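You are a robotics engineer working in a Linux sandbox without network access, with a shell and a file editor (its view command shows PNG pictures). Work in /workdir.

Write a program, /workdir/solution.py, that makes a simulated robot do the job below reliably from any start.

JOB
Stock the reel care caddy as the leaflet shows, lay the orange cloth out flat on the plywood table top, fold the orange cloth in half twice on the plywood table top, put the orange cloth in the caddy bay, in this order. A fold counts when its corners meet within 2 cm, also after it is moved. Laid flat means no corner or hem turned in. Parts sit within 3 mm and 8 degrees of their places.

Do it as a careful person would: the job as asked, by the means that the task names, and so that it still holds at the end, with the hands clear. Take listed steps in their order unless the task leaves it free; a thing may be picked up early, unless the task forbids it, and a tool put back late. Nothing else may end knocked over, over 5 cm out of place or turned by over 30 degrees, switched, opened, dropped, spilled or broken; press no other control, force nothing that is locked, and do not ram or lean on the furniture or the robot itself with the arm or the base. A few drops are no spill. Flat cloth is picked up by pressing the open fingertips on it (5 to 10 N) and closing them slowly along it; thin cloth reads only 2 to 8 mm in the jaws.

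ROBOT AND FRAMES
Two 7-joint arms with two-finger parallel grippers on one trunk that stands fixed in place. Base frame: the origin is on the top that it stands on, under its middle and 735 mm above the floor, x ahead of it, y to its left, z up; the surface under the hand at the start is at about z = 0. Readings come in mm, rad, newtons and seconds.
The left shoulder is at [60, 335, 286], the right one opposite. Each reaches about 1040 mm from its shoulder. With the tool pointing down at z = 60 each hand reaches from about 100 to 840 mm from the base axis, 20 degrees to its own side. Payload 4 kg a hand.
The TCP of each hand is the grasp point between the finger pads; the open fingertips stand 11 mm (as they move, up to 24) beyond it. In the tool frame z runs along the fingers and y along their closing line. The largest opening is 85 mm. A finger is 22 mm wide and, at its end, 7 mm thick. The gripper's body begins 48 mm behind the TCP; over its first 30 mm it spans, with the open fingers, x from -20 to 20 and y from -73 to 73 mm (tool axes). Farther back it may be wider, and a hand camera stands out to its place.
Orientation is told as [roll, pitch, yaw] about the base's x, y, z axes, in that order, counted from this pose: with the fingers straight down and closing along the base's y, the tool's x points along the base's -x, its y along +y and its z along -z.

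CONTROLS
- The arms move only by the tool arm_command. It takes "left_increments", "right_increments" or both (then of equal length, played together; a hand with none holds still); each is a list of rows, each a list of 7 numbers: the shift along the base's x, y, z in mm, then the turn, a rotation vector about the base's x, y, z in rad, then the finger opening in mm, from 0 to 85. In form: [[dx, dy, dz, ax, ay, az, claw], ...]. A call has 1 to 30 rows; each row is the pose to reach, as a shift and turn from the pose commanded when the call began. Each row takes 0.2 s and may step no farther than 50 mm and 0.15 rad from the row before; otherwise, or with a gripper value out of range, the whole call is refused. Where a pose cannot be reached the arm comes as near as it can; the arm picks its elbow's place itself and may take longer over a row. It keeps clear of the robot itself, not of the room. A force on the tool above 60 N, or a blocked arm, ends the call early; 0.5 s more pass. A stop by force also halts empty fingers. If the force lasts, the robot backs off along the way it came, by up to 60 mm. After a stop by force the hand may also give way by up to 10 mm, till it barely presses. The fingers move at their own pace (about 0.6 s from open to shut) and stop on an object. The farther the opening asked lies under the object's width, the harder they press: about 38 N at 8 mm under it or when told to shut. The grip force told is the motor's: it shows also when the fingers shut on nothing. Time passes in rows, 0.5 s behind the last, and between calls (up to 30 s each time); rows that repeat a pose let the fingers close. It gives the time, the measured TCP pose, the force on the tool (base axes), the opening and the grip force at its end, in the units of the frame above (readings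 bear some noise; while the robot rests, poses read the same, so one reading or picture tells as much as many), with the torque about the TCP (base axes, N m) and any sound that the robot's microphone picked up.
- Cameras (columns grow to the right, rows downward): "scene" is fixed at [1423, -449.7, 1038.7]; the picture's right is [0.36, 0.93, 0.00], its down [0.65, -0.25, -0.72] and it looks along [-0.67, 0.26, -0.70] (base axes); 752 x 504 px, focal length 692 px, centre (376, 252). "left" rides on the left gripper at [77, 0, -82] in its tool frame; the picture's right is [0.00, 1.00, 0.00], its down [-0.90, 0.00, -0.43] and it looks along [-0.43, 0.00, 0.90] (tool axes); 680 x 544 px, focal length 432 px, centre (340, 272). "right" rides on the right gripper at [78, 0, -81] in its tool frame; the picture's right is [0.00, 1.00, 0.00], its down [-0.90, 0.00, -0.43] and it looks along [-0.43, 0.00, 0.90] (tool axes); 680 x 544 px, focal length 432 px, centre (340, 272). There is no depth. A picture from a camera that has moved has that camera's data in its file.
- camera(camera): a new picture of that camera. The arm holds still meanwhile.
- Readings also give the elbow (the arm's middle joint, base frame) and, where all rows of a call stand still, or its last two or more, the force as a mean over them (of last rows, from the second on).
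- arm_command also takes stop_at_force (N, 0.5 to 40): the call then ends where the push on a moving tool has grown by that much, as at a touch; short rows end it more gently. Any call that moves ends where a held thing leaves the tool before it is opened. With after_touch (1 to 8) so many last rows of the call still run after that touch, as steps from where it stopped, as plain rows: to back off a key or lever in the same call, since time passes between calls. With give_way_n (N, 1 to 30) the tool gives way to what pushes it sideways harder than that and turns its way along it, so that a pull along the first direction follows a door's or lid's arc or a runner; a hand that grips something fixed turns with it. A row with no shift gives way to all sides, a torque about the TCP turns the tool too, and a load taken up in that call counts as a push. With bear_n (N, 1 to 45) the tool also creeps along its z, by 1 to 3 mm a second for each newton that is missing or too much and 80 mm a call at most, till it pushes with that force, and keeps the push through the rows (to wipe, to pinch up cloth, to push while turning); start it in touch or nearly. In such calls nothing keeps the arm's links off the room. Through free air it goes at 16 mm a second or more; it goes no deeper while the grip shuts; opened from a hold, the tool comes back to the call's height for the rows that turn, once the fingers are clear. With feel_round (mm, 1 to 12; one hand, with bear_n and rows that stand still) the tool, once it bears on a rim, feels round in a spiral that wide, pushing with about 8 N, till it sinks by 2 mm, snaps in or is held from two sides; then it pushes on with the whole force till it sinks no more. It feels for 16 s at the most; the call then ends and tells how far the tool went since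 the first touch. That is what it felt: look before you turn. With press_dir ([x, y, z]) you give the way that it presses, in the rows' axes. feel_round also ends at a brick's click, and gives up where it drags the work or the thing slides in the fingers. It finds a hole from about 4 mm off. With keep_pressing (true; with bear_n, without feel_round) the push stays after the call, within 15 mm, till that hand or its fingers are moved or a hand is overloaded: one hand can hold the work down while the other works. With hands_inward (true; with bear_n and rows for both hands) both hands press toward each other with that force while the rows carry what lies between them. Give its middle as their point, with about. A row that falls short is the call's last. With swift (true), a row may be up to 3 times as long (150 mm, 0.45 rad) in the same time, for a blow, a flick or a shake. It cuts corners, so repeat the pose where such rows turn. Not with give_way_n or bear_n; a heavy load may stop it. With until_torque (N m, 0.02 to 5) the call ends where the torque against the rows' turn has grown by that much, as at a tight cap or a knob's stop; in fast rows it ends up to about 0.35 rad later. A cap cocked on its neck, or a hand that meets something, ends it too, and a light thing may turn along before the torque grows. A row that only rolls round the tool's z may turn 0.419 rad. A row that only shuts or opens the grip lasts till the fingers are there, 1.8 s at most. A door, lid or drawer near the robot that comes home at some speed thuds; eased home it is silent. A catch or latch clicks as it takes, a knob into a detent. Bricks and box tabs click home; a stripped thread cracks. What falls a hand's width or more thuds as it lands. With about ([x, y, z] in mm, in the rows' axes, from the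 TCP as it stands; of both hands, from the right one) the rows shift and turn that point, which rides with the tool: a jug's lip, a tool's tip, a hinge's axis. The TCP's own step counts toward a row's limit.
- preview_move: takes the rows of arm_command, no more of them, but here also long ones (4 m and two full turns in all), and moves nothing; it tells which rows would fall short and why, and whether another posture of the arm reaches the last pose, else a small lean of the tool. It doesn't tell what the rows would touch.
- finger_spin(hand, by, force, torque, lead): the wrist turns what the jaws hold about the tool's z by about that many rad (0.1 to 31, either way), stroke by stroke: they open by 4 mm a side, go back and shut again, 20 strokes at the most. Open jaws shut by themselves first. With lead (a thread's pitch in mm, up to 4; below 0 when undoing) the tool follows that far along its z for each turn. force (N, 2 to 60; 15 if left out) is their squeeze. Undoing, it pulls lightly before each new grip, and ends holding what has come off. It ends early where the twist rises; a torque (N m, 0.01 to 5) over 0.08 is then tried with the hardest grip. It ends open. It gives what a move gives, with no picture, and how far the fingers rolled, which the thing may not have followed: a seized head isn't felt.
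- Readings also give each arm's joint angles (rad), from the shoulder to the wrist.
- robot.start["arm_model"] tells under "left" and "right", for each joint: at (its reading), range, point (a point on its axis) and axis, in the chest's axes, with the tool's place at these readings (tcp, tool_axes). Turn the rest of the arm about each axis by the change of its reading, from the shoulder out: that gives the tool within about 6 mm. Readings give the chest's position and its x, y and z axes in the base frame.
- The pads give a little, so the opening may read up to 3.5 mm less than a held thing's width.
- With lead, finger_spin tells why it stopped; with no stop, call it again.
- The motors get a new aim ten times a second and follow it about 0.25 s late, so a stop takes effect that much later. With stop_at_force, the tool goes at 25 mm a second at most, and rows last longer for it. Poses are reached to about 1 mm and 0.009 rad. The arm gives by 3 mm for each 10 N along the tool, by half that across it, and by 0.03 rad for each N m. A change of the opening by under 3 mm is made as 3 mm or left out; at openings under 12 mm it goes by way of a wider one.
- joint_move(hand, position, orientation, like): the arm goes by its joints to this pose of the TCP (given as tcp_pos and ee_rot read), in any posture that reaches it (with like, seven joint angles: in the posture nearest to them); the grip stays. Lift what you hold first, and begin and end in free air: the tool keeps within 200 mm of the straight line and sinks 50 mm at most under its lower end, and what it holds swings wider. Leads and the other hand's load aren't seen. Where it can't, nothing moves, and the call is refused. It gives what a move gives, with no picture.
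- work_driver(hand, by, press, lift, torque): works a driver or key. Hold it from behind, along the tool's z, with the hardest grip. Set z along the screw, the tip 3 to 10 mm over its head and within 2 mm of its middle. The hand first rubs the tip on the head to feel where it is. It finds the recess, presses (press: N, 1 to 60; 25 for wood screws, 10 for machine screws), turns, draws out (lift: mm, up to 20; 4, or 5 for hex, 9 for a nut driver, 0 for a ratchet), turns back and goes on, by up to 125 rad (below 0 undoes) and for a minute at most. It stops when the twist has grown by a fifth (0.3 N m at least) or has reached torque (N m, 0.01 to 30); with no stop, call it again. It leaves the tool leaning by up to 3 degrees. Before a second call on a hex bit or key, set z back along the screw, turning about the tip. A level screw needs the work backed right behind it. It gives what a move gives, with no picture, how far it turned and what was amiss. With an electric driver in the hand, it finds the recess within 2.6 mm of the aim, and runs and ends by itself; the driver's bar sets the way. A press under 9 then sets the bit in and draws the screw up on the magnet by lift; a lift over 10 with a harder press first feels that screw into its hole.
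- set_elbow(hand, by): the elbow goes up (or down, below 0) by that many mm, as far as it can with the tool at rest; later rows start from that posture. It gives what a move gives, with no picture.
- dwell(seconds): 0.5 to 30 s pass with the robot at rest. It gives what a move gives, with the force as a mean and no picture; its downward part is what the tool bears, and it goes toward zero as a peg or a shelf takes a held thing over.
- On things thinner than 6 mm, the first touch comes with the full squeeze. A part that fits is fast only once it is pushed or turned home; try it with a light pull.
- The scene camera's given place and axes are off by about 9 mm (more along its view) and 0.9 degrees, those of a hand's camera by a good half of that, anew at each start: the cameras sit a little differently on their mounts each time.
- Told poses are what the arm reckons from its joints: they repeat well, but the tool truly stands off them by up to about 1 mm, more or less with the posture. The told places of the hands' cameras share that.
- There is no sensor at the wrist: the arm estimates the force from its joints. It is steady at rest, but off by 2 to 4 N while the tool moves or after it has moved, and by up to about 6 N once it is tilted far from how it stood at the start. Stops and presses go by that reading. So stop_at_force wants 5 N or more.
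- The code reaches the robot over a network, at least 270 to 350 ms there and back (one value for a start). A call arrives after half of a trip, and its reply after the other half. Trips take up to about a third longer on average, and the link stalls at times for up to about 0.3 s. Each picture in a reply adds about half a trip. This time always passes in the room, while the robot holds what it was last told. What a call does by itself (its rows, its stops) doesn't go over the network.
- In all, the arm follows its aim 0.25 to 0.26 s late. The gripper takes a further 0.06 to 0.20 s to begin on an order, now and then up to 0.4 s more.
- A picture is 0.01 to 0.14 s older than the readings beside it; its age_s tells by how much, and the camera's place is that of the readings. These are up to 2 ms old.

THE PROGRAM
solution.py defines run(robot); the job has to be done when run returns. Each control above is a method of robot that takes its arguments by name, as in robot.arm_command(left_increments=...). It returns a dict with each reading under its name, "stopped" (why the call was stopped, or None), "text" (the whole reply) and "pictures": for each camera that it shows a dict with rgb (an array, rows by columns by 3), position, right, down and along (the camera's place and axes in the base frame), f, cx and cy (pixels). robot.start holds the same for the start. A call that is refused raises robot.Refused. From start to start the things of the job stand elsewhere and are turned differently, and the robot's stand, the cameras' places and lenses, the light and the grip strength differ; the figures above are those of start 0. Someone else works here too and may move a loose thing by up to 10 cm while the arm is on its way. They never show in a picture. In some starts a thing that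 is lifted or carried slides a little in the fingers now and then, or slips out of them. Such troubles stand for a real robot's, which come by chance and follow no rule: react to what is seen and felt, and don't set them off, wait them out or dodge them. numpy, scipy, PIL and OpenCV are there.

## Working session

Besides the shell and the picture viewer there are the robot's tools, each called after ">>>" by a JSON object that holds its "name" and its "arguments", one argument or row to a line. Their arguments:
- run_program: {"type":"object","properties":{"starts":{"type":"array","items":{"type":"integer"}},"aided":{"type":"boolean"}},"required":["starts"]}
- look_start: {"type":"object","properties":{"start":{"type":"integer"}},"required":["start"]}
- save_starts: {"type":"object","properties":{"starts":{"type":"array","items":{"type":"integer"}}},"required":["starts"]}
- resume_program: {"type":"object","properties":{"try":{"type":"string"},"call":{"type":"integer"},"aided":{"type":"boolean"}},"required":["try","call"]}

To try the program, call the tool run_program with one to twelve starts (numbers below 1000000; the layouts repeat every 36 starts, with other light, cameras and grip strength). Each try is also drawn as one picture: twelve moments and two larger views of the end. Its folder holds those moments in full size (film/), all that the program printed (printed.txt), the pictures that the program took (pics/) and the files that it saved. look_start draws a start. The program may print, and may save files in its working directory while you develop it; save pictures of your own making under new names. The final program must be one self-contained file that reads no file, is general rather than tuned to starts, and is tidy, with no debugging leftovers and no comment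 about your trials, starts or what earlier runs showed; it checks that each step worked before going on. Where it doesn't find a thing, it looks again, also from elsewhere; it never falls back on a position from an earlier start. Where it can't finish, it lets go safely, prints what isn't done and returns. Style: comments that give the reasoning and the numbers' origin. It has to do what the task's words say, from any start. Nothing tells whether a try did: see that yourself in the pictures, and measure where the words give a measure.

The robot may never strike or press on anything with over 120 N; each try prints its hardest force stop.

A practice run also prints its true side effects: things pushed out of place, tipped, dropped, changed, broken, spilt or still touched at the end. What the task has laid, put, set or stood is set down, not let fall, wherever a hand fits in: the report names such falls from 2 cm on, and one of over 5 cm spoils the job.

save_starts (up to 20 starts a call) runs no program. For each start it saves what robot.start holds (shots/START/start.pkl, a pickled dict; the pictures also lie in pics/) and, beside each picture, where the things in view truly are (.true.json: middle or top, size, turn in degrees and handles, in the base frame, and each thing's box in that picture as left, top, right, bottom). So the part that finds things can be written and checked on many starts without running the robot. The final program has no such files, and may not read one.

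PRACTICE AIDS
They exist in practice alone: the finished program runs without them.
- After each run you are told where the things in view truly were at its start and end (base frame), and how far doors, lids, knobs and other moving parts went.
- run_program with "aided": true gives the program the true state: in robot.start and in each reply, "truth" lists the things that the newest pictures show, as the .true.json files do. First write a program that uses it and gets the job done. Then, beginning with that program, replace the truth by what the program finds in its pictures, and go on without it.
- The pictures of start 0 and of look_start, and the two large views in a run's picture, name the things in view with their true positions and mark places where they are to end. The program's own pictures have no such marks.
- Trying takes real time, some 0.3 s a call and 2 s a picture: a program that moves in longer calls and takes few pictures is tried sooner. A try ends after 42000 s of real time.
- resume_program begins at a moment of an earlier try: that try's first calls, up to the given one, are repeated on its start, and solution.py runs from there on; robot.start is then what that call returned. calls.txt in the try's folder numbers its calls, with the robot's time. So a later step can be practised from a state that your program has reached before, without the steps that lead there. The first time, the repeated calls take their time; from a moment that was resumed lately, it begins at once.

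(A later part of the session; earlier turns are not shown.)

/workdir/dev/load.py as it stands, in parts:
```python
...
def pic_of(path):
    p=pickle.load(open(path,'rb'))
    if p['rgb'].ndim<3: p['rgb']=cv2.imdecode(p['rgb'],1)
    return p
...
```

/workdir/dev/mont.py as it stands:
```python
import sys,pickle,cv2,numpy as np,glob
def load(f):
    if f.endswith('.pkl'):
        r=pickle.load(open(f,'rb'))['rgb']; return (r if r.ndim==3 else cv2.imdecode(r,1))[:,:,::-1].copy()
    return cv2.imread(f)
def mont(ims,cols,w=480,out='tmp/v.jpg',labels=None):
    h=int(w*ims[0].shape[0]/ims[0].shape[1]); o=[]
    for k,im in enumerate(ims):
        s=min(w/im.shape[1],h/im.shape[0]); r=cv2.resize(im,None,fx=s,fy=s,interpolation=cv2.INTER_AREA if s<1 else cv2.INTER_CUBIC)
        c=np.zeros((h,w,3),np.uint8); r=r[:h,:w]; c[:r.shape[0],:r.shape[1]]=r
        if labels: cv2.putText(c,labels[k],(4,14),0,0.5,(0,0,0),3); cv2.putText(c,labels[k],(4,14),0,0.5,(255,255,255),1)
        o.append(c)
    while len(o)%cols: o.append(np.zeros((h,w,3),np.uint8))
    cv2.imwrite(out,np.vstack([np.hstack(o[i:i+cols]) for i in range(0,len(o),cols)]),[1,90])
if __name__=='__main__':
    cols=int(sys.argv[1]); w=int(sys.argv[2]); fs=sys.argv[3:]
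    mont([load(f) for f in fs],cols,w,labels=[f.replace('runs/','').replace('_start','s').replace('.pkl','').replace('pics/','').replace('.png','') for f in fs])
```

```bash
cd /workdir; cut -c1-260 runs/047_start6/log.txt | head -80; cat dev/maps.py dev/load.py dev/evs.py dev/rect.py dev/seq.py dev/raw.py; grep -n "CADDY_HALF\s*=\|RACK_Z\s*=\|BAY_\w* *=" src/*
```

```text
  #1 178s/5r   | l [379.7 399.9 449.8] F[1 0 2] w85.2 g0 q3,5,6,7 [ 0.2 -0.   1.7  0.2] ez706 | r [ 669.3 -112.6  418.5] F[1 1 1] w84.9 g0 q3,5,6,7 [-0.1  0.1  1.6 -0. ] ez622
  #2 picture right
  #3 180s/12r   | l [379.5 399.7 450.8] F[0 0 2] w85.2 g0 q3,5,6,7 [ 0.2 -0.   1.7  0.2] ez705 | r [ 632.8 -121.9  497. ] F[0 0 0] w84.9 g0 q3,5,6,7 [-0.1  0.1  1.7 -0. ] ez643
  #4 picture right
  #5 picture scene
TRUTH #5 flat         gaps [297, 307, 310, 314, 425, 442] x [153, 153, -161, -144] y [-155, 152, 157, -153] z [11, 10, 1, 1] at [767.0, -72.0] top 15.0 open 0.96 w [85.2, 84.9]
[(np.float64(2.745184442544472), {'left': array([623.31, -65.78,  25.27,  -0.03,   0.61,  -0.02,  40.  ]), 'right': array([897.11, -74.22,  24.65,  -0.03,   0.73,  -0.02,  40.  ])}), (np.float64(3.2378332773725282), {'left': array([620.41, -65.69,  24.65,  -0.
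  #6 186s/29r   | l [623.5 -66.3  95.1] F[1 0 2] w39.6 g0 q3,5,6,7 [ 0.2  0.6  0.4 -1.2] ez559
  #7 190s/36r   | r [896.9 -73.8  94.6] F[1 1 1] w40.5 g0 q3,5,6,7 [ 0.2  0.3  0.5 -0.7] ez441
  #8 191s/40r   | l [623.4 -66.   46.9] F[0 1 1] w39.9 g0 q3,5,6,7 [ 0.3  0.6  0.3 -1.3] ez530 | r [897.3 -74.6  46.8] F[1 1 2] w40.5 g0 q3,5,6,7 [ 0.2  0.3  0.5 -0.7] ez412
  #9 193s/47r   | l [622.9 -65.9  30.6] F[ 0 -1  2] w39.6 g0 q3,5,6,7 [ 0.3  0.6  0.3 -1.4] ez518 | r [896.5 -73.7  29. ] F[1 1 0] w40.5 g0 q3,5,6,7 [ 0.2  0.3  0.4 -0.7] ez402
  #10 198s/82r  {'bear_n': 8, 'press_dir': [0, 0, -1]} | l [624.2 -66.1  27.1] F[ 2 -1  8] w2.4 g20 q3,5,6,7 [ 0.3  0.6  0.3 -1.4] ez514 | r [900.  -73.9  26.3] F[1 1 8] w2.4 g18 q3,5,6,7 [ 0.3  0.3  0.4 -0.7] ez398
[771.02 -70.3    0.  ] -0.027844957993921036 278.9850931601541
    {'left': (True, 551), 'right': (True, 684)} 9
  #11 199s/96r   | l [623.4 -65.1  33.4] F[ 0 -1  2] w2.4 g20 q3,5,6,7 [ 0.3  0.6  0.3 -1.3] ez519 | r [896.9 -74.2  27.7] F[1 1 1] w2.4 g18 q3,5,6,7 [ 0.2  0.3  0.4 -0.7] ez401
  #12 picture scene
TRUTH #12 pinched      gaps [274, 278, 312, 316, 412, 424] x [157, 157, -159, -155] y [-140, 134, 142, -136] z [11, 10, 1, 1] at [769.0, -72.0] top 23.0 open 0.89 w [2.4, 2.4]
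    {'left': (True, 577), 'right': (True, 699)} -17
  #13 201s/118r   | l [623.8 -66.8  87.1] F[ 0 -1  2] w2.4 g20 q3,5,6,7 [ 0.3  0.5  0.4 -1.2] ez552 | r [898.9 -73.7  82.9] F[0 1 2] w2.4 g18 q3,5,6,7 [ 0.2  0.2  0.5 -0.7] ez433 STOP: stopped in row 5 (left hand): the arm was blocked (arm near the other arm);
  #14 picture scene
TRUTH #14 lifted       gaps [214, 216, 308, 313, 370, 385] x [-112, 104, 111, -103] y [-156, -155, 158, 152] z [11, 10, 1, 1] at [767.0, -71.0] top 73.0 open 0.69 w [2.4, 2.4]
  #15 picture left
TRUTH #15 lifted       gaps [214, 216, 308, 313, 370, 385] x [-112, 104, 111, -103] y [-156, -155, 158, 152] z [11, 10, 1, 1] at [767.0, -71.0] top 74.0 open 0.69 w [2.4, 2.4]
    {'left': (True, 536), 'right': (True, 682)} 22
    {'left': (False, 714), 'right': (False, 714)} 22
    {'left': (True, 709), 'right': (False, 718)} 22
  #16 208s/215r   | l [907.  -66.7 189.9] F[ 0 -2  1] w2.4 g20 q3,5,6,7 [-1.   0.7  0.6  1.4] ez384 | r [ 907.5 -344.7  187.4] F[3 3 0] w2.4 g18 q3,5,6,7 [ 0.9  0.1  1.  -2.3] ez378
  #17 210s/238r dwell {'seconds': 0.5}
  #18 picture scene
TRUTH #18 hang         gaps [10, 63, 302, 307, 310, 314] x [-41, 22, 9, 9] y [-154, -153, 157, 149] z [35, 40, 35, 29] at [932.0, -210.0] top 184.0 open 0.13 w [2.4, 2.4]
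    {'left': (True, 695), 'right': (True, 705)} 22
    {'left': (True, 667), 'right': (True, 676)} 22
    {'left': (True, 579), 'right': (True, 589)} 22
    {'left': (True, 533), 'right': (True, 545)} 22
  #19 214s/321r   | l [718.1 -67.5  29.5] F[ 1 -2  0] w2.4 g20 q3,5,6,7 [-0.2  0.5 -0.4  1. ] ez476 | r [ 718.1 -344.5   28.1] F[3 2 1] w2.4 g18 q3,5,6,7 [ 1.   0.1  0.4 -2.6] ez353
  #20 picture scene
TRUTH #20 landed       gaps [5, 36, 310, 312, 315, 317] x [-28, 6, 12, 10] y [-156, -156, 159, 154] z [1, 16, 3, 1] at [866.0, -213.0] top 24.0 open 0.51 w [2.4, 2.4]
    {'left': (True, 578), 'right': (True, 588)} 22
    {'left': (True, 668), 'right': (True, 677)} 22
    {'left': (True, 709), 'right': (False, 718)} 22
  #21 218s/394r   | l [908.  -68.8 190.9] F[ 0 -1  2] w2.4 g20 q3,5,6,7 [-1.1  0.8  0.6  1.4] ez378 | r [ 908.8 -344.3  190.4] F[3 3 0] w2.4 g18 q3,5,6,7 [ 0.9  0.1  1.  -2.3] ez380
  #22 220s/416r dwell {'seconds': 0.5}
  #23 picture scene
TRUTH #23 hang         gaps [9, 40, 304, 311, 312, 319] x [-25, 15, 5, 4] y [-159, -152, 159, 152] z [41, 43, 37, 31] at [943.0, -214.0] top 187.0 open 0.13 w [2.4, 2.4]
    {'left': (True, 695), 'right': (True, 705)} 22
    {'left': (True, 667), 'right': (True, 676)} 22
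    {'left': (True, 579), 'right': (True, 589)} 22
    {'left': (True, 533), 'right': (True, 545)} 22
  #24 224s/488r   | l [718.  -67.9  28.9] F[ 1 -1  0] w2.4 g20 q3,5,6,7 [-0.2  0.5 -0.4  0.9] ez477 | r [ 718.8 -344.1   27.8] F[3 4 1] w2.4 g18 q3,5,6,7 [ 1.   0.1  0.4 -2.7] ez350
  #25 picture scene
TRUTH #25 landed       gaps [5, 12, 312, 316, 317, 321] x [-3, -3, 3, 2] y [-160, -156, 161, 156] z [1, 13, 3, 1] at [875.0, -214.0] top 24.0 open 0.51 w [2.4, 2.4]
    {'left': (True, 533), 'right': (True, 544)} 22
    {'left': (True, 533), 'right': (True, 544)} 22
    {'left': (True, 504), 'right': (True, 514)} 22
    {'left': (True, 539), 'right': (True, 542)} 22
  #26 228s/525r   | l [689.6 -67.5 130.1] F[ 2 -2  1] w14.4 g0 q3,5,6,7 [-0.6  0.7  0.1  0.8] ez534 | r [ 689.8 -343.6  129.2] F[2 3 0] w14.4 g0 q3,5,6,7 [ 0.9  0.2  0.6 -2.4] ez484
  #27 picture scene
TRUTH #27 released     gaps [5, 13, 311, 316, 316, 321] x [-3, -3, 3, 2] y [-160, -156, 160, 156] z [1, 13, 3, 1] at [875.0, -214.0] top 13.0 open 0.52 w [14.4, 14.4]
  #28 232s/536r set_elbow {'by': 65.72842622302755} | r [ 690.2 -343.7  129.4] F[ 3  2 -1] w14.4 g0 q3,5,6,7 [ 0.3  1.   0.8 -2.9] ez547
  #29 238s/553r   | l [379.6 399.8 450.4] F[0 0 1] w85.2 g0 q3,5,6,7 [-0.7  0.   1.7  0.2] ez706 | r [ 705.3 -229.2  299.4] F[1 0 1] w85.2 g0 q3,5,6,7 [-0.7  0.5  1.2 -0.3] ez604
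  #30 picture right
  #31 picture scene
TRUTH #31 fold1        gaps [5, 13, 311, 316, 316, 321] x [-3, -3, 3, 2] y [-160, -156, 160, 156] z [1, 13, 3, 1] at [875.0, -214.0] top 13.0 open 0.52 w [85.2, 85.2]
[ 4.81 -1.76  9.63  4.96  0.16] [[ 723.07 -370.51    2.  ]
 [ 876.26 -374.73    2.  ]
 [ 883.76  -55.19    2.  ]
 [ 723.8   -55.7     2.  ]]
exec(open('/workdir/dev/load.py').read())
S=0.42
def canvas(b):
    cells=to_base(b.frame(),grid((0,0),(700,480),1/S,0)); r=b.room_at(cells); im=np.full(r.shape+(3,),120,np.uint8); im[r>0]=(200,225,235); im[b.cloth_room(cells)>0]=(225,245,255)
    for h,c in zip(HANDS,((255,0,0),(0,0,255))):
        for rad in (60,720,900): cv2.circle(im,px(b,SHOULDER[h]),int(rad*S),c,1)
    poly(b,im,to_base(b.frame(),[[b.leaflet[0],b.leaflet[2],0],[b.leaflet[1],b.leaflet[2],0]]),(0,150,0),2)
    return im
def px(b,p): q=from_base(b.frame(),p); return int((q[0]+700)*S),int((q[1]+480)*S)
def poly(b,im,q,c,w=1): cv2.polylines(im,[np.array([px(b,p) for p in q])],True,c,w)
def show(ims,cols=2):
    while len(ims)%cols: ims.append(ims[0]*0)
    cv2.imwrite('tmp/v.jpg',np.vstack([np.hstack([i[::-1] for i in ims[k:k+cols]]) for k in range(0,len(ims),cols)]),[1,88])
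import glob,pickle,time,os,sys
for f in sorted(glob.glob('/workdir/src/[1-8]*.py')): exec(compile(open(f).read(),f,'exec'))
np.set_printoptions(precision=2,suppress=True,linewidth=190)
def pic_of(path):
    p=pickle.load(open(path,'rb'))
    if p['rgb'].ndim<3: p['rgb']=cv2.imdecode(p['rgb'],1)
    return p
def state_of(d):
    s=pickle.load(open(d+'/state.pkl','rb')); b=Bench(); vars(b).update(s['bench']); return s['mount'],b
def view_of(d,n):
    m,b=state_of(d); p=pic_of(f'{d}/c{n:03d}.pkl'); return View(p,m.get(p['cam'],np.zeros(6))),p,b
sys.path.insert(0,'/workdir/dev')
from mont import mont
import sys,json,glob,numpy as np
def gaps(o): o=np.array(o); D=np.linalg.norm(o[:,None]-o,axis=2); return sorted(int(D[i,j]) for i in range(4) for j in range(i))
def show(d):
    print('==',d[14:]); line=[]
    for l in open(d+'/log.txt'):
        s=None
        if l.startswith('EV '):
            e=json.loads(l[3:]); k=e['kind']; s='%d#%d %s'%(e['t'],e['n'],k); o=e.get('own')
            if k=='look':
                s='#%d %.2f'%(e['n'],e['open'] if o else e['area'])
                if '-v' in sys.argv and o: o=np.array(o); s+=' a%.2f %s z%s'%(e['area'],[int(np.linalg.norm(o[i]-o[i-1])) for i in range(4)],o[:,2].astype(int).tolist())
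            elif k=='tidied': s+=' %s'%e['says']+(' %s z%s'%(gaps(o)[:4],np.array(o)[:,2].astype(int).tolist()) if o else '')
            elif k=='folded': s+=' %s ex%s'%(e['ok'],np.round(e['excess']).astype(int).tolist())+(' GAPS%s'%gaps(o)[:2 if e['L']>200 else 6] if o else '')
            elif k=='landed': s+=' %s lane%s'%(e['hem'],e['lane'])+(' true%s'%[p for p in o if p[2]<40] if o else '')
            elif k=='stowed': s+=' %s'%e['ok']
            elif 'ok' in e: s+=' %s'%e['ok']
        elif l.startswith('NOTE'): s=l.rstrip().replace('array','').replace('np.float64','').replace('  ',' ')[5:190] if '-v' in sys.argv else (l.split()[1] if l.split()[1] in('spread','sweep','slid','drag') else None)
        elif 'Trouble' in l[:25] or 'Error' in l[:25] or 'REFUSED' in l or ('STOP' in l and 'changed by as much as was asked;' not in l) or 'TXT' in l: s='!!'+(l.split()[0]+' '+l[max(l.find('STOP'),l.find('TXT')):] if l.startswith('  #') and 'REFUSED' not in l else l).strip()[:150]
        if s: line.append(s)
    print(('\n' if '-v' in sys.argv else ' | ').join(line))
for a in sys.argv[1:]:
    if a[0]!='-':
        for d in sorted(glob.glob('/workdir/runs/'+a),key=lambda d:int(d.split('start')[-1])): show(d)
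"""rect.py cols size half run:n ...: rectified views about the true cloth middle, with true corners"""
exec(open('/workdir/dev/load.py').read())
cols,size,H=int(sys.argv[1]),int(sys.argv[2]),int(sys.argv[3]); ims=[]
for r in sys.argv[4:]:
    r,_,ns=r.partition(':'); d='runs/'+r
    for n in ns.split(','):
        v,p,b=view_of(d,int(n)); t=[x for x in p['truth'] if x['name']=='orange cloth'][0]; o=np.array(t['own_corners']); c=t['centre']
        cells=grid(c,(H,H),2*H/size,2)[:size,:size]; im=np.ascontiguousarray(v.sample(v.rgb,v.project(cells))[::-1])
        for k,q in enumerate(o):
            x,y=((q[:2]-cells[0,0,:2])*size/(2*H)).astype(int).tolist(); cv2.circle(im,(x,size-1-y),2,(0,0,255),-1); cv2.putText(im,'%d z%d'%(k,q[2]),(x+5,size-y+(12 if k%2 else -4)),0,0.4,(0,0,255),1)
        cv2.putText(im,'%s #%s %.2f'%(r[9:],n,t['lies_open']),(3,14),0,0.45,(0,0,0),1); ims.append(im)
while len(ims)%cols: ims.append(ims[0]*0)
cv2.imwrite('tmp/v.jpg',np.vstack([np.hstack(ims[k:k+cols]) for k in range(0,len(ims),cols)])[...,::-1],[1,88])
"""seq.py cols size runs...: rectified views at each look, with true corners and the pinches that followed"""
exec(open('/workdir/dev/load.py').read())
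import json,re
cols,size=int(sys.argv[1]),int(sys.argv[2]); ims=[]
for r in sys.argv[3:]:
    r,_,rng=r.partition(':'); d='runs/'+r; items=[]
    for l in open(d+'/log.txt'):
        if l.startswith('EV '):
            e=json.loads(l[3:])
            if e['kind']=='look': items.append([e,[],''])
        elif l.startswith('NOTE spread'):
            pts=[(float(a),float(b),float(c)) for a,b,c in re.findall(r'\(array\(\[ *(-?[\d.]+), *(-?[\d.]+)\]\), (-?\d+)\)',l)]
            items[-1][1]=pts; items[-1][2]=l.split('over')[-1].strip()
        elif l.startswith('NOTE sweep'):
            a=[float(x) for x in re.findall(r'-?[\d.]+',l)]; items[-1][1].append((a[0],a[1],None))
    if rng: a,b=map(int,rng.split('-')); items=items[a:b]
    for e,pts,txt in items:
        v,p,b=view_of(d,e['n']); o=np.array(e['own']); c=np.mean(e['quad'],0); H=230
        cells=grid(c,(H,H),2*H/size,2)[:size,:size]; im=np.ascontiguousarray(v.sample(v.rgb,v.project(cells)))
        px=lambda q:tuple(((np.array(q[:2])-cells[0,0,:2])*size/(2*H)).astype(int).tolist())
        for k,q in enumerate(o): cv2.circle(im,px(q),4,(0,0,255),-1)
        if len(pts)==2 and pts[0][2] is not None:
            hd=heading(np.subtract(pts[1][:2],pts[0][:2]))
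            for q in pts:
                w=toward(hd+np.radians(q[2]))[:2]*20; cv2.line(im,px(q[:2]-w),px(q[:2]+w),(0,255,0),2)
        else:
            for q in pts: cv2.circle(im,px(q),7,(255,0,255),1)
        im=np.ascontiguousarray(im[::-1])
        for k,q in enumerate(o): x,y=px(q); cv2.putText(im,str(k),(x+5,size-y),0,0.45,(0,0,255),1)
        cv2.putText(im,'%s #%d %.2f %s'%(r[9:],e['n'],e['open'],txt),(3,14),0,0.45,(0,0,0),1); ims.append(im)
while len(ims)%cols: ims.append(ims[0]*0)
cv2.imwrite('tmp/v.jpg',np.vstack([np.hstack(ims[k:k+cols]) for k in range(0,len(ims),cols)])[...,::-1],[1,88])
"""raw.py run cols width n...: raw pictures side by side"""
exec(open('/workdir/dev/load.py').read())
d='runs/'+sys.argv[1]; cols,w=int(sys.argv[2]),int(sys.argv[3]); ims=[]
for n in sys.argv[4:]:
    p=pic_of(f'{d}/c{int(n):03d}.pkl'); im=p['rgb']
    if p['cam']=='scene':
        t=[x for x in p['truth'] if x['name']=='orange cloth'][0]; q=np.array(t['centre'])+[0,0,30]-p['position']; u,v=[int(c+p['f']*(q@p[k])/(q@p['along'])) for c,k in((p['cx'],'right'),(p['cy'],'down'))]
        im=cv2.getRectSubPix(np.ascontiguousarray(im),(225,180),(u,v))
    im=cv2.resize(im,(w,int(w*.8))); cv2.putText(im,n,(3,14),0,0.5,(0,0,0),1); ims.append(im)
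while len(ims)%cols: ims.append(ims[0]*0)
cv2.imwrite('tmp/v.jpg',np.vstack([np.hstack(ims[k:k+cols]) for k in range(0,len(ims),cols)])[...,::-1],[1,88])
src/30_caddy.py:4:CADDY_HALF = np.array([139.0, 135.0])
src/30_caddy.py:5:BAY_MIDDLE, BAY_HALF, BAY_Z = np.array([0.0, -26.0]), np.array([131.0, 101.0]), 8.0
src/30_caddy.py:6:RACK_V, RACK_HALF_WIDTH, RACK_Z = 105.0, 30.0, 28.0
```

```bash
cd /workdir; python3 dev/evs.py '046_start*' | cut -c1-900; python3 - <<'E'
exec(open('/workdir/dev/load.py').read())
p=pic_of('runs/047_start6/c005.pkl'); print([t for t in p['truth'] if t['name']=='orange cloth'])
E
```

```text
== 046_start1
77#31 surveyed | 318#135 stocked | #137 0.30 | spread | #156 0.80 | spread | #173 0.99 | 445#181 tidied True [311, 311, 312, 315] z[1, 1, 1, 1] | slid | 476#186 fold1 False | #190 0.96 | 498#198 tidied True [295, 311, 312, 314] z[1, 1, 1, 1] | slid | 510#203 fold1 False | #207 0.99 | spread | #224 1.00 | 586#232 tidied True [313, 313, 313, 315] z[1, 2, 3, 1] | slid | 600#237 fold1 False | #241 0.98 | 621#249 tidied True [307, 310, 311, 315] z[1, 2, 3, 1] | slid | 634#254 fold1 False | #258 0.96 | 654#266 tidied True [299, 305, 313, 313] z[1, 2, 3, 1] | 682#276 landed None lane[570.0, -350.0, -2.0943951023931957] true[[425.0, -294.0, 1.0], [698.0, -413.0, 2.0]] | 685#279 landed [571.97, -342.61, -2.07] lane[570.0, -350.0, -2.0943951023931957] true[[425.0, -293.0, 1.0], [698.0, -413.0, 2.0]] | #287 0.47 | 707#287 folded False ex[-36, -1, 4, -2, -18] GAPS[14, 21] | 707#287 fold1 False | #28
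== 046_start5
72#31 surveyed | !!#106 STOP: stopped in row 2 (right hand): it sank and bears again, or is held from two sides; the commanded pose is now t | 310#143 stocked | #145 0.33 | spread | #162 0.60 | spread | #182 0.96 | sweep | sweep | #202 0.99 | sweep | #214 0.99 | 504#216 tidied False [304, 305, 310, 314] z[11, 16, 1, 1] | #220 0.99 | spread | #235 0.81 | spread | #255 0.95 | spread | #273 0.89 | sweep | sweep | sweep | sweep | sweep | #305 0.91 | sweep | sweep | sweep | #325 0.92 | 802#329 tidied False [269, 272, 298, 316] z[1, 1, 3, 1] | #333 0.92 | spread | #348 0.80 | spread | !!#354 TXT: left hand out of reach, approached as far as the arm can: row 19 (row 19: the arm would meet the other arm; short by 6.0 mm and 0.017 rad) | !!#REFUSED arm_command row 1 steps farther than a row can; nothing moved | #365 0.95 | sweep | #381 0.97 | 950#383 tidied False [247, 265, 309, 317] z[5, 4, 6, 1
== 046_start8
73#31 surveyed | 304#137 stocked | #139 0.24 | spread | #157 0.68 | spread | #175 0.89 | spread | !!#180 STOP: stopped in row 2 (right hand): the held thing left the tool; the commanded pose is now the measured one | #187 0.88 | spread | #203 0.86 | spread | #221 0.94 | spread | #238 0.96 | sweep | #254 0.96 | 648#256 tidied True [287, 297, 304, 304] z[1, 5, 1, 1] | slid | 674#261 fold1 False | #265 0.99 | sweep | #281 0.99 | 719#283 tidied True [294, 297, 302, 309] z[1, 4, 1, 1] | 747#293 landed [788.73, -30.89, -3.14] lane[790.0, -30.0, -3.141592653589793] true[[783.0, 123.0, 1.0], [794.0, -183.0, 2.0]] | #301 0.51 | 767#301 folded True ex[7, 2, -1, -1, 6] GAPS[10, 17] | 767#301 fold1 True | slid | #309 0.50 | slid | #316 0.49 | #326 0.27 | 828#326 folded True ex[11, 7, 3, 6, 0] GAPS[9, 10, 13, 13, 16, 19] | 828#326 fold2 True | slid | #336 0.27 | slid | #343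 0.27 | #356 0.25 | 910#356
== 046_start9
71#31 surveyed | 293#133 stocked | #135 0.28 | spread | !!#141 TXT: right hand out of reach, approached as far as the arm can: row 30 (row 30: joint 4 at its end (1 is at the shoulder); short by 7.0 mm and 0. | #155 0.27 | spread | #170 0.34 | spread | !!#177 STOP: stopped in row 2 (right hand): the held thing left the tool; the commanded pose is now the measured one | #187 0.41 | spread | #203 0.63 | spread | #220 0.93 | sweep | #236 0.95 | 611#238 tidied False [269, 273, 299, 299] z[1, 1, 1, 1] | #242 0.95 | spread | #258 0.79 | spread | #274 0.86 | spread | !!#285 TXT: right hand out of reach, approached as far as the arm can: row 7 (row 7: joint 4 at its end (1 is at the shoulder); short by 7.0 mm and 0.0  | !!#287 TXT: right hand out of reach, approached as far as the arm can: row 18 (row 18: joint 4 at its end (1 is at the shoulder); short by 17.0 mm and 0 | !!#289 TXT: right hand 
== 046_start10
74#31 surveyed | !!#106 STOP: stopped in row 2 (right hand): it sank and bears again, or is held from two sides; the commanded pose is now t | 341#145 stocked | #149 0.24 | spread | #165 0.73 | spread | #183 0.81 | spread | #201 0.81 | spread | #218 0.85 | spread | #236 0.93 | spread | #258 0.93 | sweep | sweep | sweep | #278 0.94 | sweep | sweep | #292 0.95 | 772#296 tidied False [233, 293, 296, 306] z[1, 6, 1, 1] | #300 0.95 | spread | #316 0.76 | spread | #336 0.95 | spread | #354 0.97 | sweep | sweep | #374 0.99 | sweep | #382 0.99 | 1013#384 tidied False [275, 297, 306, 311] z[2, 1, 6, 13] | #388 0.99 | 1020#388 timeup
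== 046_start11
73#31 surveyed | !!#106 STOP: stopped in row 2 (right hand): it sank and bears again, or is held from two sides; the commanded pose is now t | 307#139 stocked | #143 0.31 | spread | #158 0.54 | spread | #168 0.57 | spread | !!#176 TXT: right hand out of reach, approached as far as the arm can: row 24 (row 24: joint 4 at its end (1 is at the shoulder); short by 6.0 mm and 0. | #185 0.89 | sweep | sweep | sweep | sweep | sweep | #217 0.90 | 531#217 tidied False [219, 304, 305, 309] z[3, 5, 2, 2] | #221 0.90 | spread | #234 0.83 | sweep | sweep | sweep | sweep | sweep | #250 0.80 | 615#250 tidied False [203, 234, 288, 317] z[1, 24, 3, 1] | #254 0.80 | spread | #267 0.86 | sweep | sweep | sweep | sweep | sweep | sweep | #287 0.85 | 722#293 tidied False [253, 266, 274, 311] z[12, 7, 5, 31] | #297 0.85 | spread | #310 0.83 | sweep | sweep | sweep | sweep | sweep | sweep | #330 0.80 | 819#330 t
== 046_start12
71#31 surveyed | !!#110 STOP: stopped in row 2 (right hand): it sank and bears again, or is held from two sides; the commanded pose is now t | 314#147 stocked | #149 0.28 | spread | #169 0.69 | spread | #189 0.95 | sweep | sweep | #209 0.97 | sweep | #219 0.97 | 498#221 tidied False [299, 300, 310, 311] z[6, 8, 1, 1] | #223 0.97 | spread | #238 0.78 | spread | !!#244 TXT: right hand out of reach, approached as far as the arm can: row 14 (row 14: joint 4 at its end (1 is at the shoulder); short by 22.0 mm and 0 | !!#REFUSED arm_command row 1 steps farther than a row can; nothing moved | #256 0.94 | spread | #273 0.87 | spread | #291 0.86 | spread | #309 0.95 | sweep | sweep | #329 0.98 | sweep | #341 0.99 | 826#343 tidied False [271, 272, 311, 312] z[1, 2, 9, 2] | #347 0.99 | spread | #362 0.79 | spread | #377 0.96 | sweep | #393 0.96 | sweep | #403 0.98 | 996#405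 tidied False [295, 300, 
== 046_start13
73#31 surveyed | 305#137 stocked | #139 0.23 | spread | #154 0.41 | spread | #178 0.97 | 443#186 tidied True [304, 304, 307, 316] z[2, 2, 1, 1] | slid | 467#191 fold1 False | #195 0.98 | 490#203 tidied True [304, 307, 308, 318] z[2, 2, 2, 1] | 518#213 landed [816.61, -74.55, 3.11] lane[790.0, -70.0, -3.141592653589793] true[[812.0, -232.0, 1.0], [820.0, 85.0, 2.0]] | #221 0.50 | 538#221 folded True ex[5, 1, 6, -4, 3] GAPS[7, 31] | 538#221 fold1 True | slid | #229 0.51 | slid | #236 0.49 | #243 0.49 | slid | #250 0.44 | slid | #257 0.42 | #264 0.42 | 635#264 fold2 False | #266 0.42 | spread | #281 0.44 | spread | #296 0.42 | spread | #311 0.55 | spread | #329 0.98 | 860#337 tidied True [304, 304, 310, 311] z[1, 1, 12, 1] | slid | 873#342 fold1 False | #346 0.96 | 896#354 tidied True [301, 307, 308, 312] z[1, 1, 12, 1] | 924#364 landed [794.67, -83.82, 3.08] lane[790.0, -70.0, -3.141592653
== 046_start14
72#31 surveyed | 308#145 stocked | #147 0.24 | spread | #166 0.51 | spread | #178 0.52 | spread | !!#191 TXT: left hand out of reach, approached as far as the arm can: row 4 (row 4: joint 4 at its end (1 is at the shoulder); short by 2.0 mm and 0.07  | #199 0.55 | spread | #216 0.28 | spread | #232 0.77 | spread | #256 0.85 | spread | #272 0.86 | spread | #291 0.84 | spread | #306 0.86 | spread | #323 0.89 | spread | #341 0.89 | spread | #359 0.89 | 917#359 timeup
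== 046_start16
71#31 surveyed | !!#106 STOP: stopped in row 2 (right hand): it sank and bears again, or is held from two sides; the commanded pose is now t | !!#140 STOP: stopped in row 2 (right hand): it sank and bears again, or is held from two sides; the commanded pose is now t | 309#145 stocked | #151 0.30 | spread | #166 0.47 | spread | #181 0.49 | spread | #198 0.45 | spread | #215 0.51 | spread | #232 0.69 | spread | #247 0.73 | spread | #260 0.81 | sweep | sweep | sweep | sweep | sweep | sweep | #278 0.80 | 716#284 tidied False [204, 233, 283, 294] z[1, 22, 22, 27] | #288 0.80 | spread | #301 0.81 | spread | #314 0.81 | spread | #329 0.79 | spread | #345 0.74 | spread | #360 0.71 | 947#360 timeup
== 046_start19
74#31 surveyed | 305#135 stocked | #139 0.26 | spread | #155 0.34 | spread | #173 0.69 | spread | #188 0.82 | spread | !!#195 STOP: stopped in row 2 (left hand): the held thing left the tool; the commanded pose is now the measured one | #205 0.43 | spread | #221 0.74 | spread | #240 0.80 | spread | #259 0.97 | sweep | sweep | #279 0.99 | 719#283 tidied True [304, 307, 312, 314] z[5, 14, 1, 1] | 749#294 landed [577.24, -392.73, 1.56] lane[590.0, -390.0, 1.5707963267948966] true[[421.0, -390.0, 1.0], [731.0, -391.0, 11.0]] | #302 0.50 | 769#302 folded True ex[10, 7, 2, -10, 10] GAPS[6, 16] | 769#302 fold1 True | slid | #310 0.49 | slid | #317 0.48 | #324 0.48 | slid | 819#324 fold2 False | #326 0.48 | spread | #342 0.35 | spread | !!#350 TXT: right hand out of reach, approached as far as the arm can: row 13 (row 13: joint 6 at its end (1 is at the shoulder); short by 3.0 mm and 0. | #359 0
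== 046_start31
74#31 surveyed | !!#110 STOP: stopped in row 2 (left hand): it sank and bears again, or is held from two sides; the commanded pose is now th | !!#145 STOP: stopped in row 2 (right hand): it sank and bears again, or is held from two sides; the commanded pose is now t | 330#150 stocked | #154 0.26 | spread | #173 0.50 | spread | #192 0.84 | spread | #209 0.94 | spread | #228 0.89 | spread | #247 0.91 | spread | #267 0.94 | sweep | #283 0.97 | 712#285 tidied False [284, 293, 301, 312] z[2, 4, 1, 1] | #289 0.97 | spread | #304 0.77 | spread | #322 0.96 | sweep | sweep | #342 1.00 | sweep | #354 1.00 | 888#356 tidied False [303, 309, 309, 313] z[1, 18, 3, 18] | #360 1.00 | spread | #376 0.83 | 943#376 timeup
[{'name': 'orange cloth', 'centre': [767.0, -70.0, 2.0], 'corners': [[920.0, -227.0, 11.0], [920.0, 80.0, 10.0], [606.0, 85.0, 1.0], [623.0, -225.0, 1.0]], 'top_z': 15.0, 'own_corners': [[920.0, -227.0, 11.0], [920.0, 80.0, 10.0], [606.0, 85.0, 1.0], [623.0, -225.0, 1.0]], 'lies_open': 0.96}]
```

```bash
cd /workdir; python3 dev/rect.py 5 300 200 046_start5:182,273,365 046_start8:221,238 046_start9:220 046_start10:236,258,336,354 046_start12:189,256,309,377 046_start14:272,323,359 046_start31:209,247,267
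```

```text
(no output)
```

View /workdir/tmp/v.jpg

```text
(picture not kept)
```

```bash
cd /workdir; cat > dev/chain.py <<'E'
import numpy as np, cv2, sys
def sim(rows, damp=0.5, quad=0.004, tau=0.1, mu=0.4, N=16, L=295., T=None):
    """rows: (x,z) each 0.2 s from rest at rows[0]"""
    rows=np.array(rows,float); dt=0.001; l=L/N; T=T or 0.2*len(rows)+0.6
    p=rows[0]+np.outer(np.arange(N+1),[0,-l]); v=np.zeros_like(p); h=rows[0].copy(); h1=h.copy(); out=[]; touch=None
    for k in range(int(T/dt)):
        t=k*dt; aim=np.array([np.interp(t,0.2*np.arange(len(rows)),c) for c in rows.T]); h1+=(aim-h1)*dt/(tau/2); h+=(h1-h)*dt/(tau/2)
        tg=np.gradient(p,axis=0); tg/=np.linalg.norm(tg,axis=1)[:,None]; n=tg[:,::-1]*[1,-1]; vn=(v*n).sum(1)
        a=np.array([0,-9810.])-damp*v-quad*(np.abs(vn)*vn)[:,None]*n
        d2=p[:-2]-2*p[1:-1]+p[2:]; B=9810*22.**3/l**4; a[:-2]-=B*d2; a[1:-1]+=2*B*d2; a[2:]-=B*d2
        q=p+(v+a*dt)*dt; q[0]=h
        for _ in range(6):
            for s in (0,1):
                i=np.arange(s,N,2); d=q[i+1]-q[i]; dl=np.linalg.norm(d,axis=1)[:,None]; c=d*(1-l/dl)/2; q[i]+=c; q[i+1]-=c; q[0]=h
        pen=np.maximum(-q[:,1],0); q[:,1]+=pen; dx=q[:,0]-p[:,0]; q[:,0]-=np.sign(dx)*np.minimum(np.abs(dx),mu*pen)
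        v=(q-p)/dt; p=q
        if touch is None and pen[1:].max()>0: d=p[-1]-p[-3]; touch=(round(t,2),round(np.degrees(np.arctan2(d[0],-d[1]))),round(p[-1,0]),round(v[-1,0]))
        if k%100==0: out.append(p.copy())
    return out,touch
def draw(out,txt):
    im=np.full((260,420,3),255,np.uint8)
    for k,p in enumerate(out):
        c=cv2.applyColorMap(np.array([[int(255*k/len(out))]],np.uint8),cv2.COLORMAP_JET)[0,0].tolist()
        cv2.polylines(im,[np.column_stack([(p[:,0]+120)*.5,250-p[:,1]*.5]).astype(np.int32)],False,c,1,16)
    cv2.putText(im,txt,(2,12),0,0.4,(0,0,0),1); return im
if __name__=='__main__':
    C={'A':[(60,335),(170,345),(280,335),(200,240),(120,130),(50,50),(20,25),(0,14)],
       'B':[(130,335),(205,340),(280,335),(200,240),(120,130),(50,50),(20,25),(0,14)],
       'C':[(130,325),(280,325),(220,200),(140,80),(70,40),(20,25),(0,14)],
       'D':[(60,325),(170,325),(280,290),(220,160),(140,60),(70,35),(20,25),(0,14)],
       'E':[(280,325),(205,325),(130,325),(205,325),(280,310),(220,180),(140,70),(70,35),(20,25),(0,14)]}
    ims=[]
    for n,r in C.items():
        row=[]
        for damp,quad in((0.3,0.002),(1.0,0.005),(4,0.005)):
            o,t=sim(r,damp,quad); row.append(draw(o,'%s d%.1f %s end %d'%(n,damp,t,o[-1][-1,0]))); print(n,damp,t,o[-1][-1].round())
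        ims.append(np.hstack(row))
    cv2.imwrite('tmp/v.jpg',np.vstack(ims))
E
time python3 dev/chain.py
```

```text
A 0.3 (0.6, -4, 299, 876) [293.   0.]
A 1.0 (0.59, -18, 230, 616) [219.   0.]
A 4 (0.61, -27, 186, 206) [145.   0.]
B 0.3 (0.6, 0, 301, 642) [256.   0.]
B 1.0 (0.59, -10, 256, 389) [219.   0.]
B 4 (0.59, -17, 218, 283) [182.   0.]
C 0.3 (0.42, -65, 177, 552) [109.   0.]
C 1.0 (0.41, -55, 151, 310) [72.  0.]
C 4 (0.4, -43, 136, 183) [35.  0.]
D 0.3 (0.49, -23, 183, 754) [109.   0.]
D 1.0 (0.5, -26, 162, 360) [72.  0.]
D 4 (0.52, -30, 139, 237) [35.  0.]
E 0.3 (0.94, -29, 180, 794) [145.   0.]
E 1.0 (0.94, -29, 171, 502) [72.  0.]
E 4 (0.94, -29, 163, 89) [72.  0.]
real	0m7.298s
user	0m7.333s
sys	0m0.032s
```

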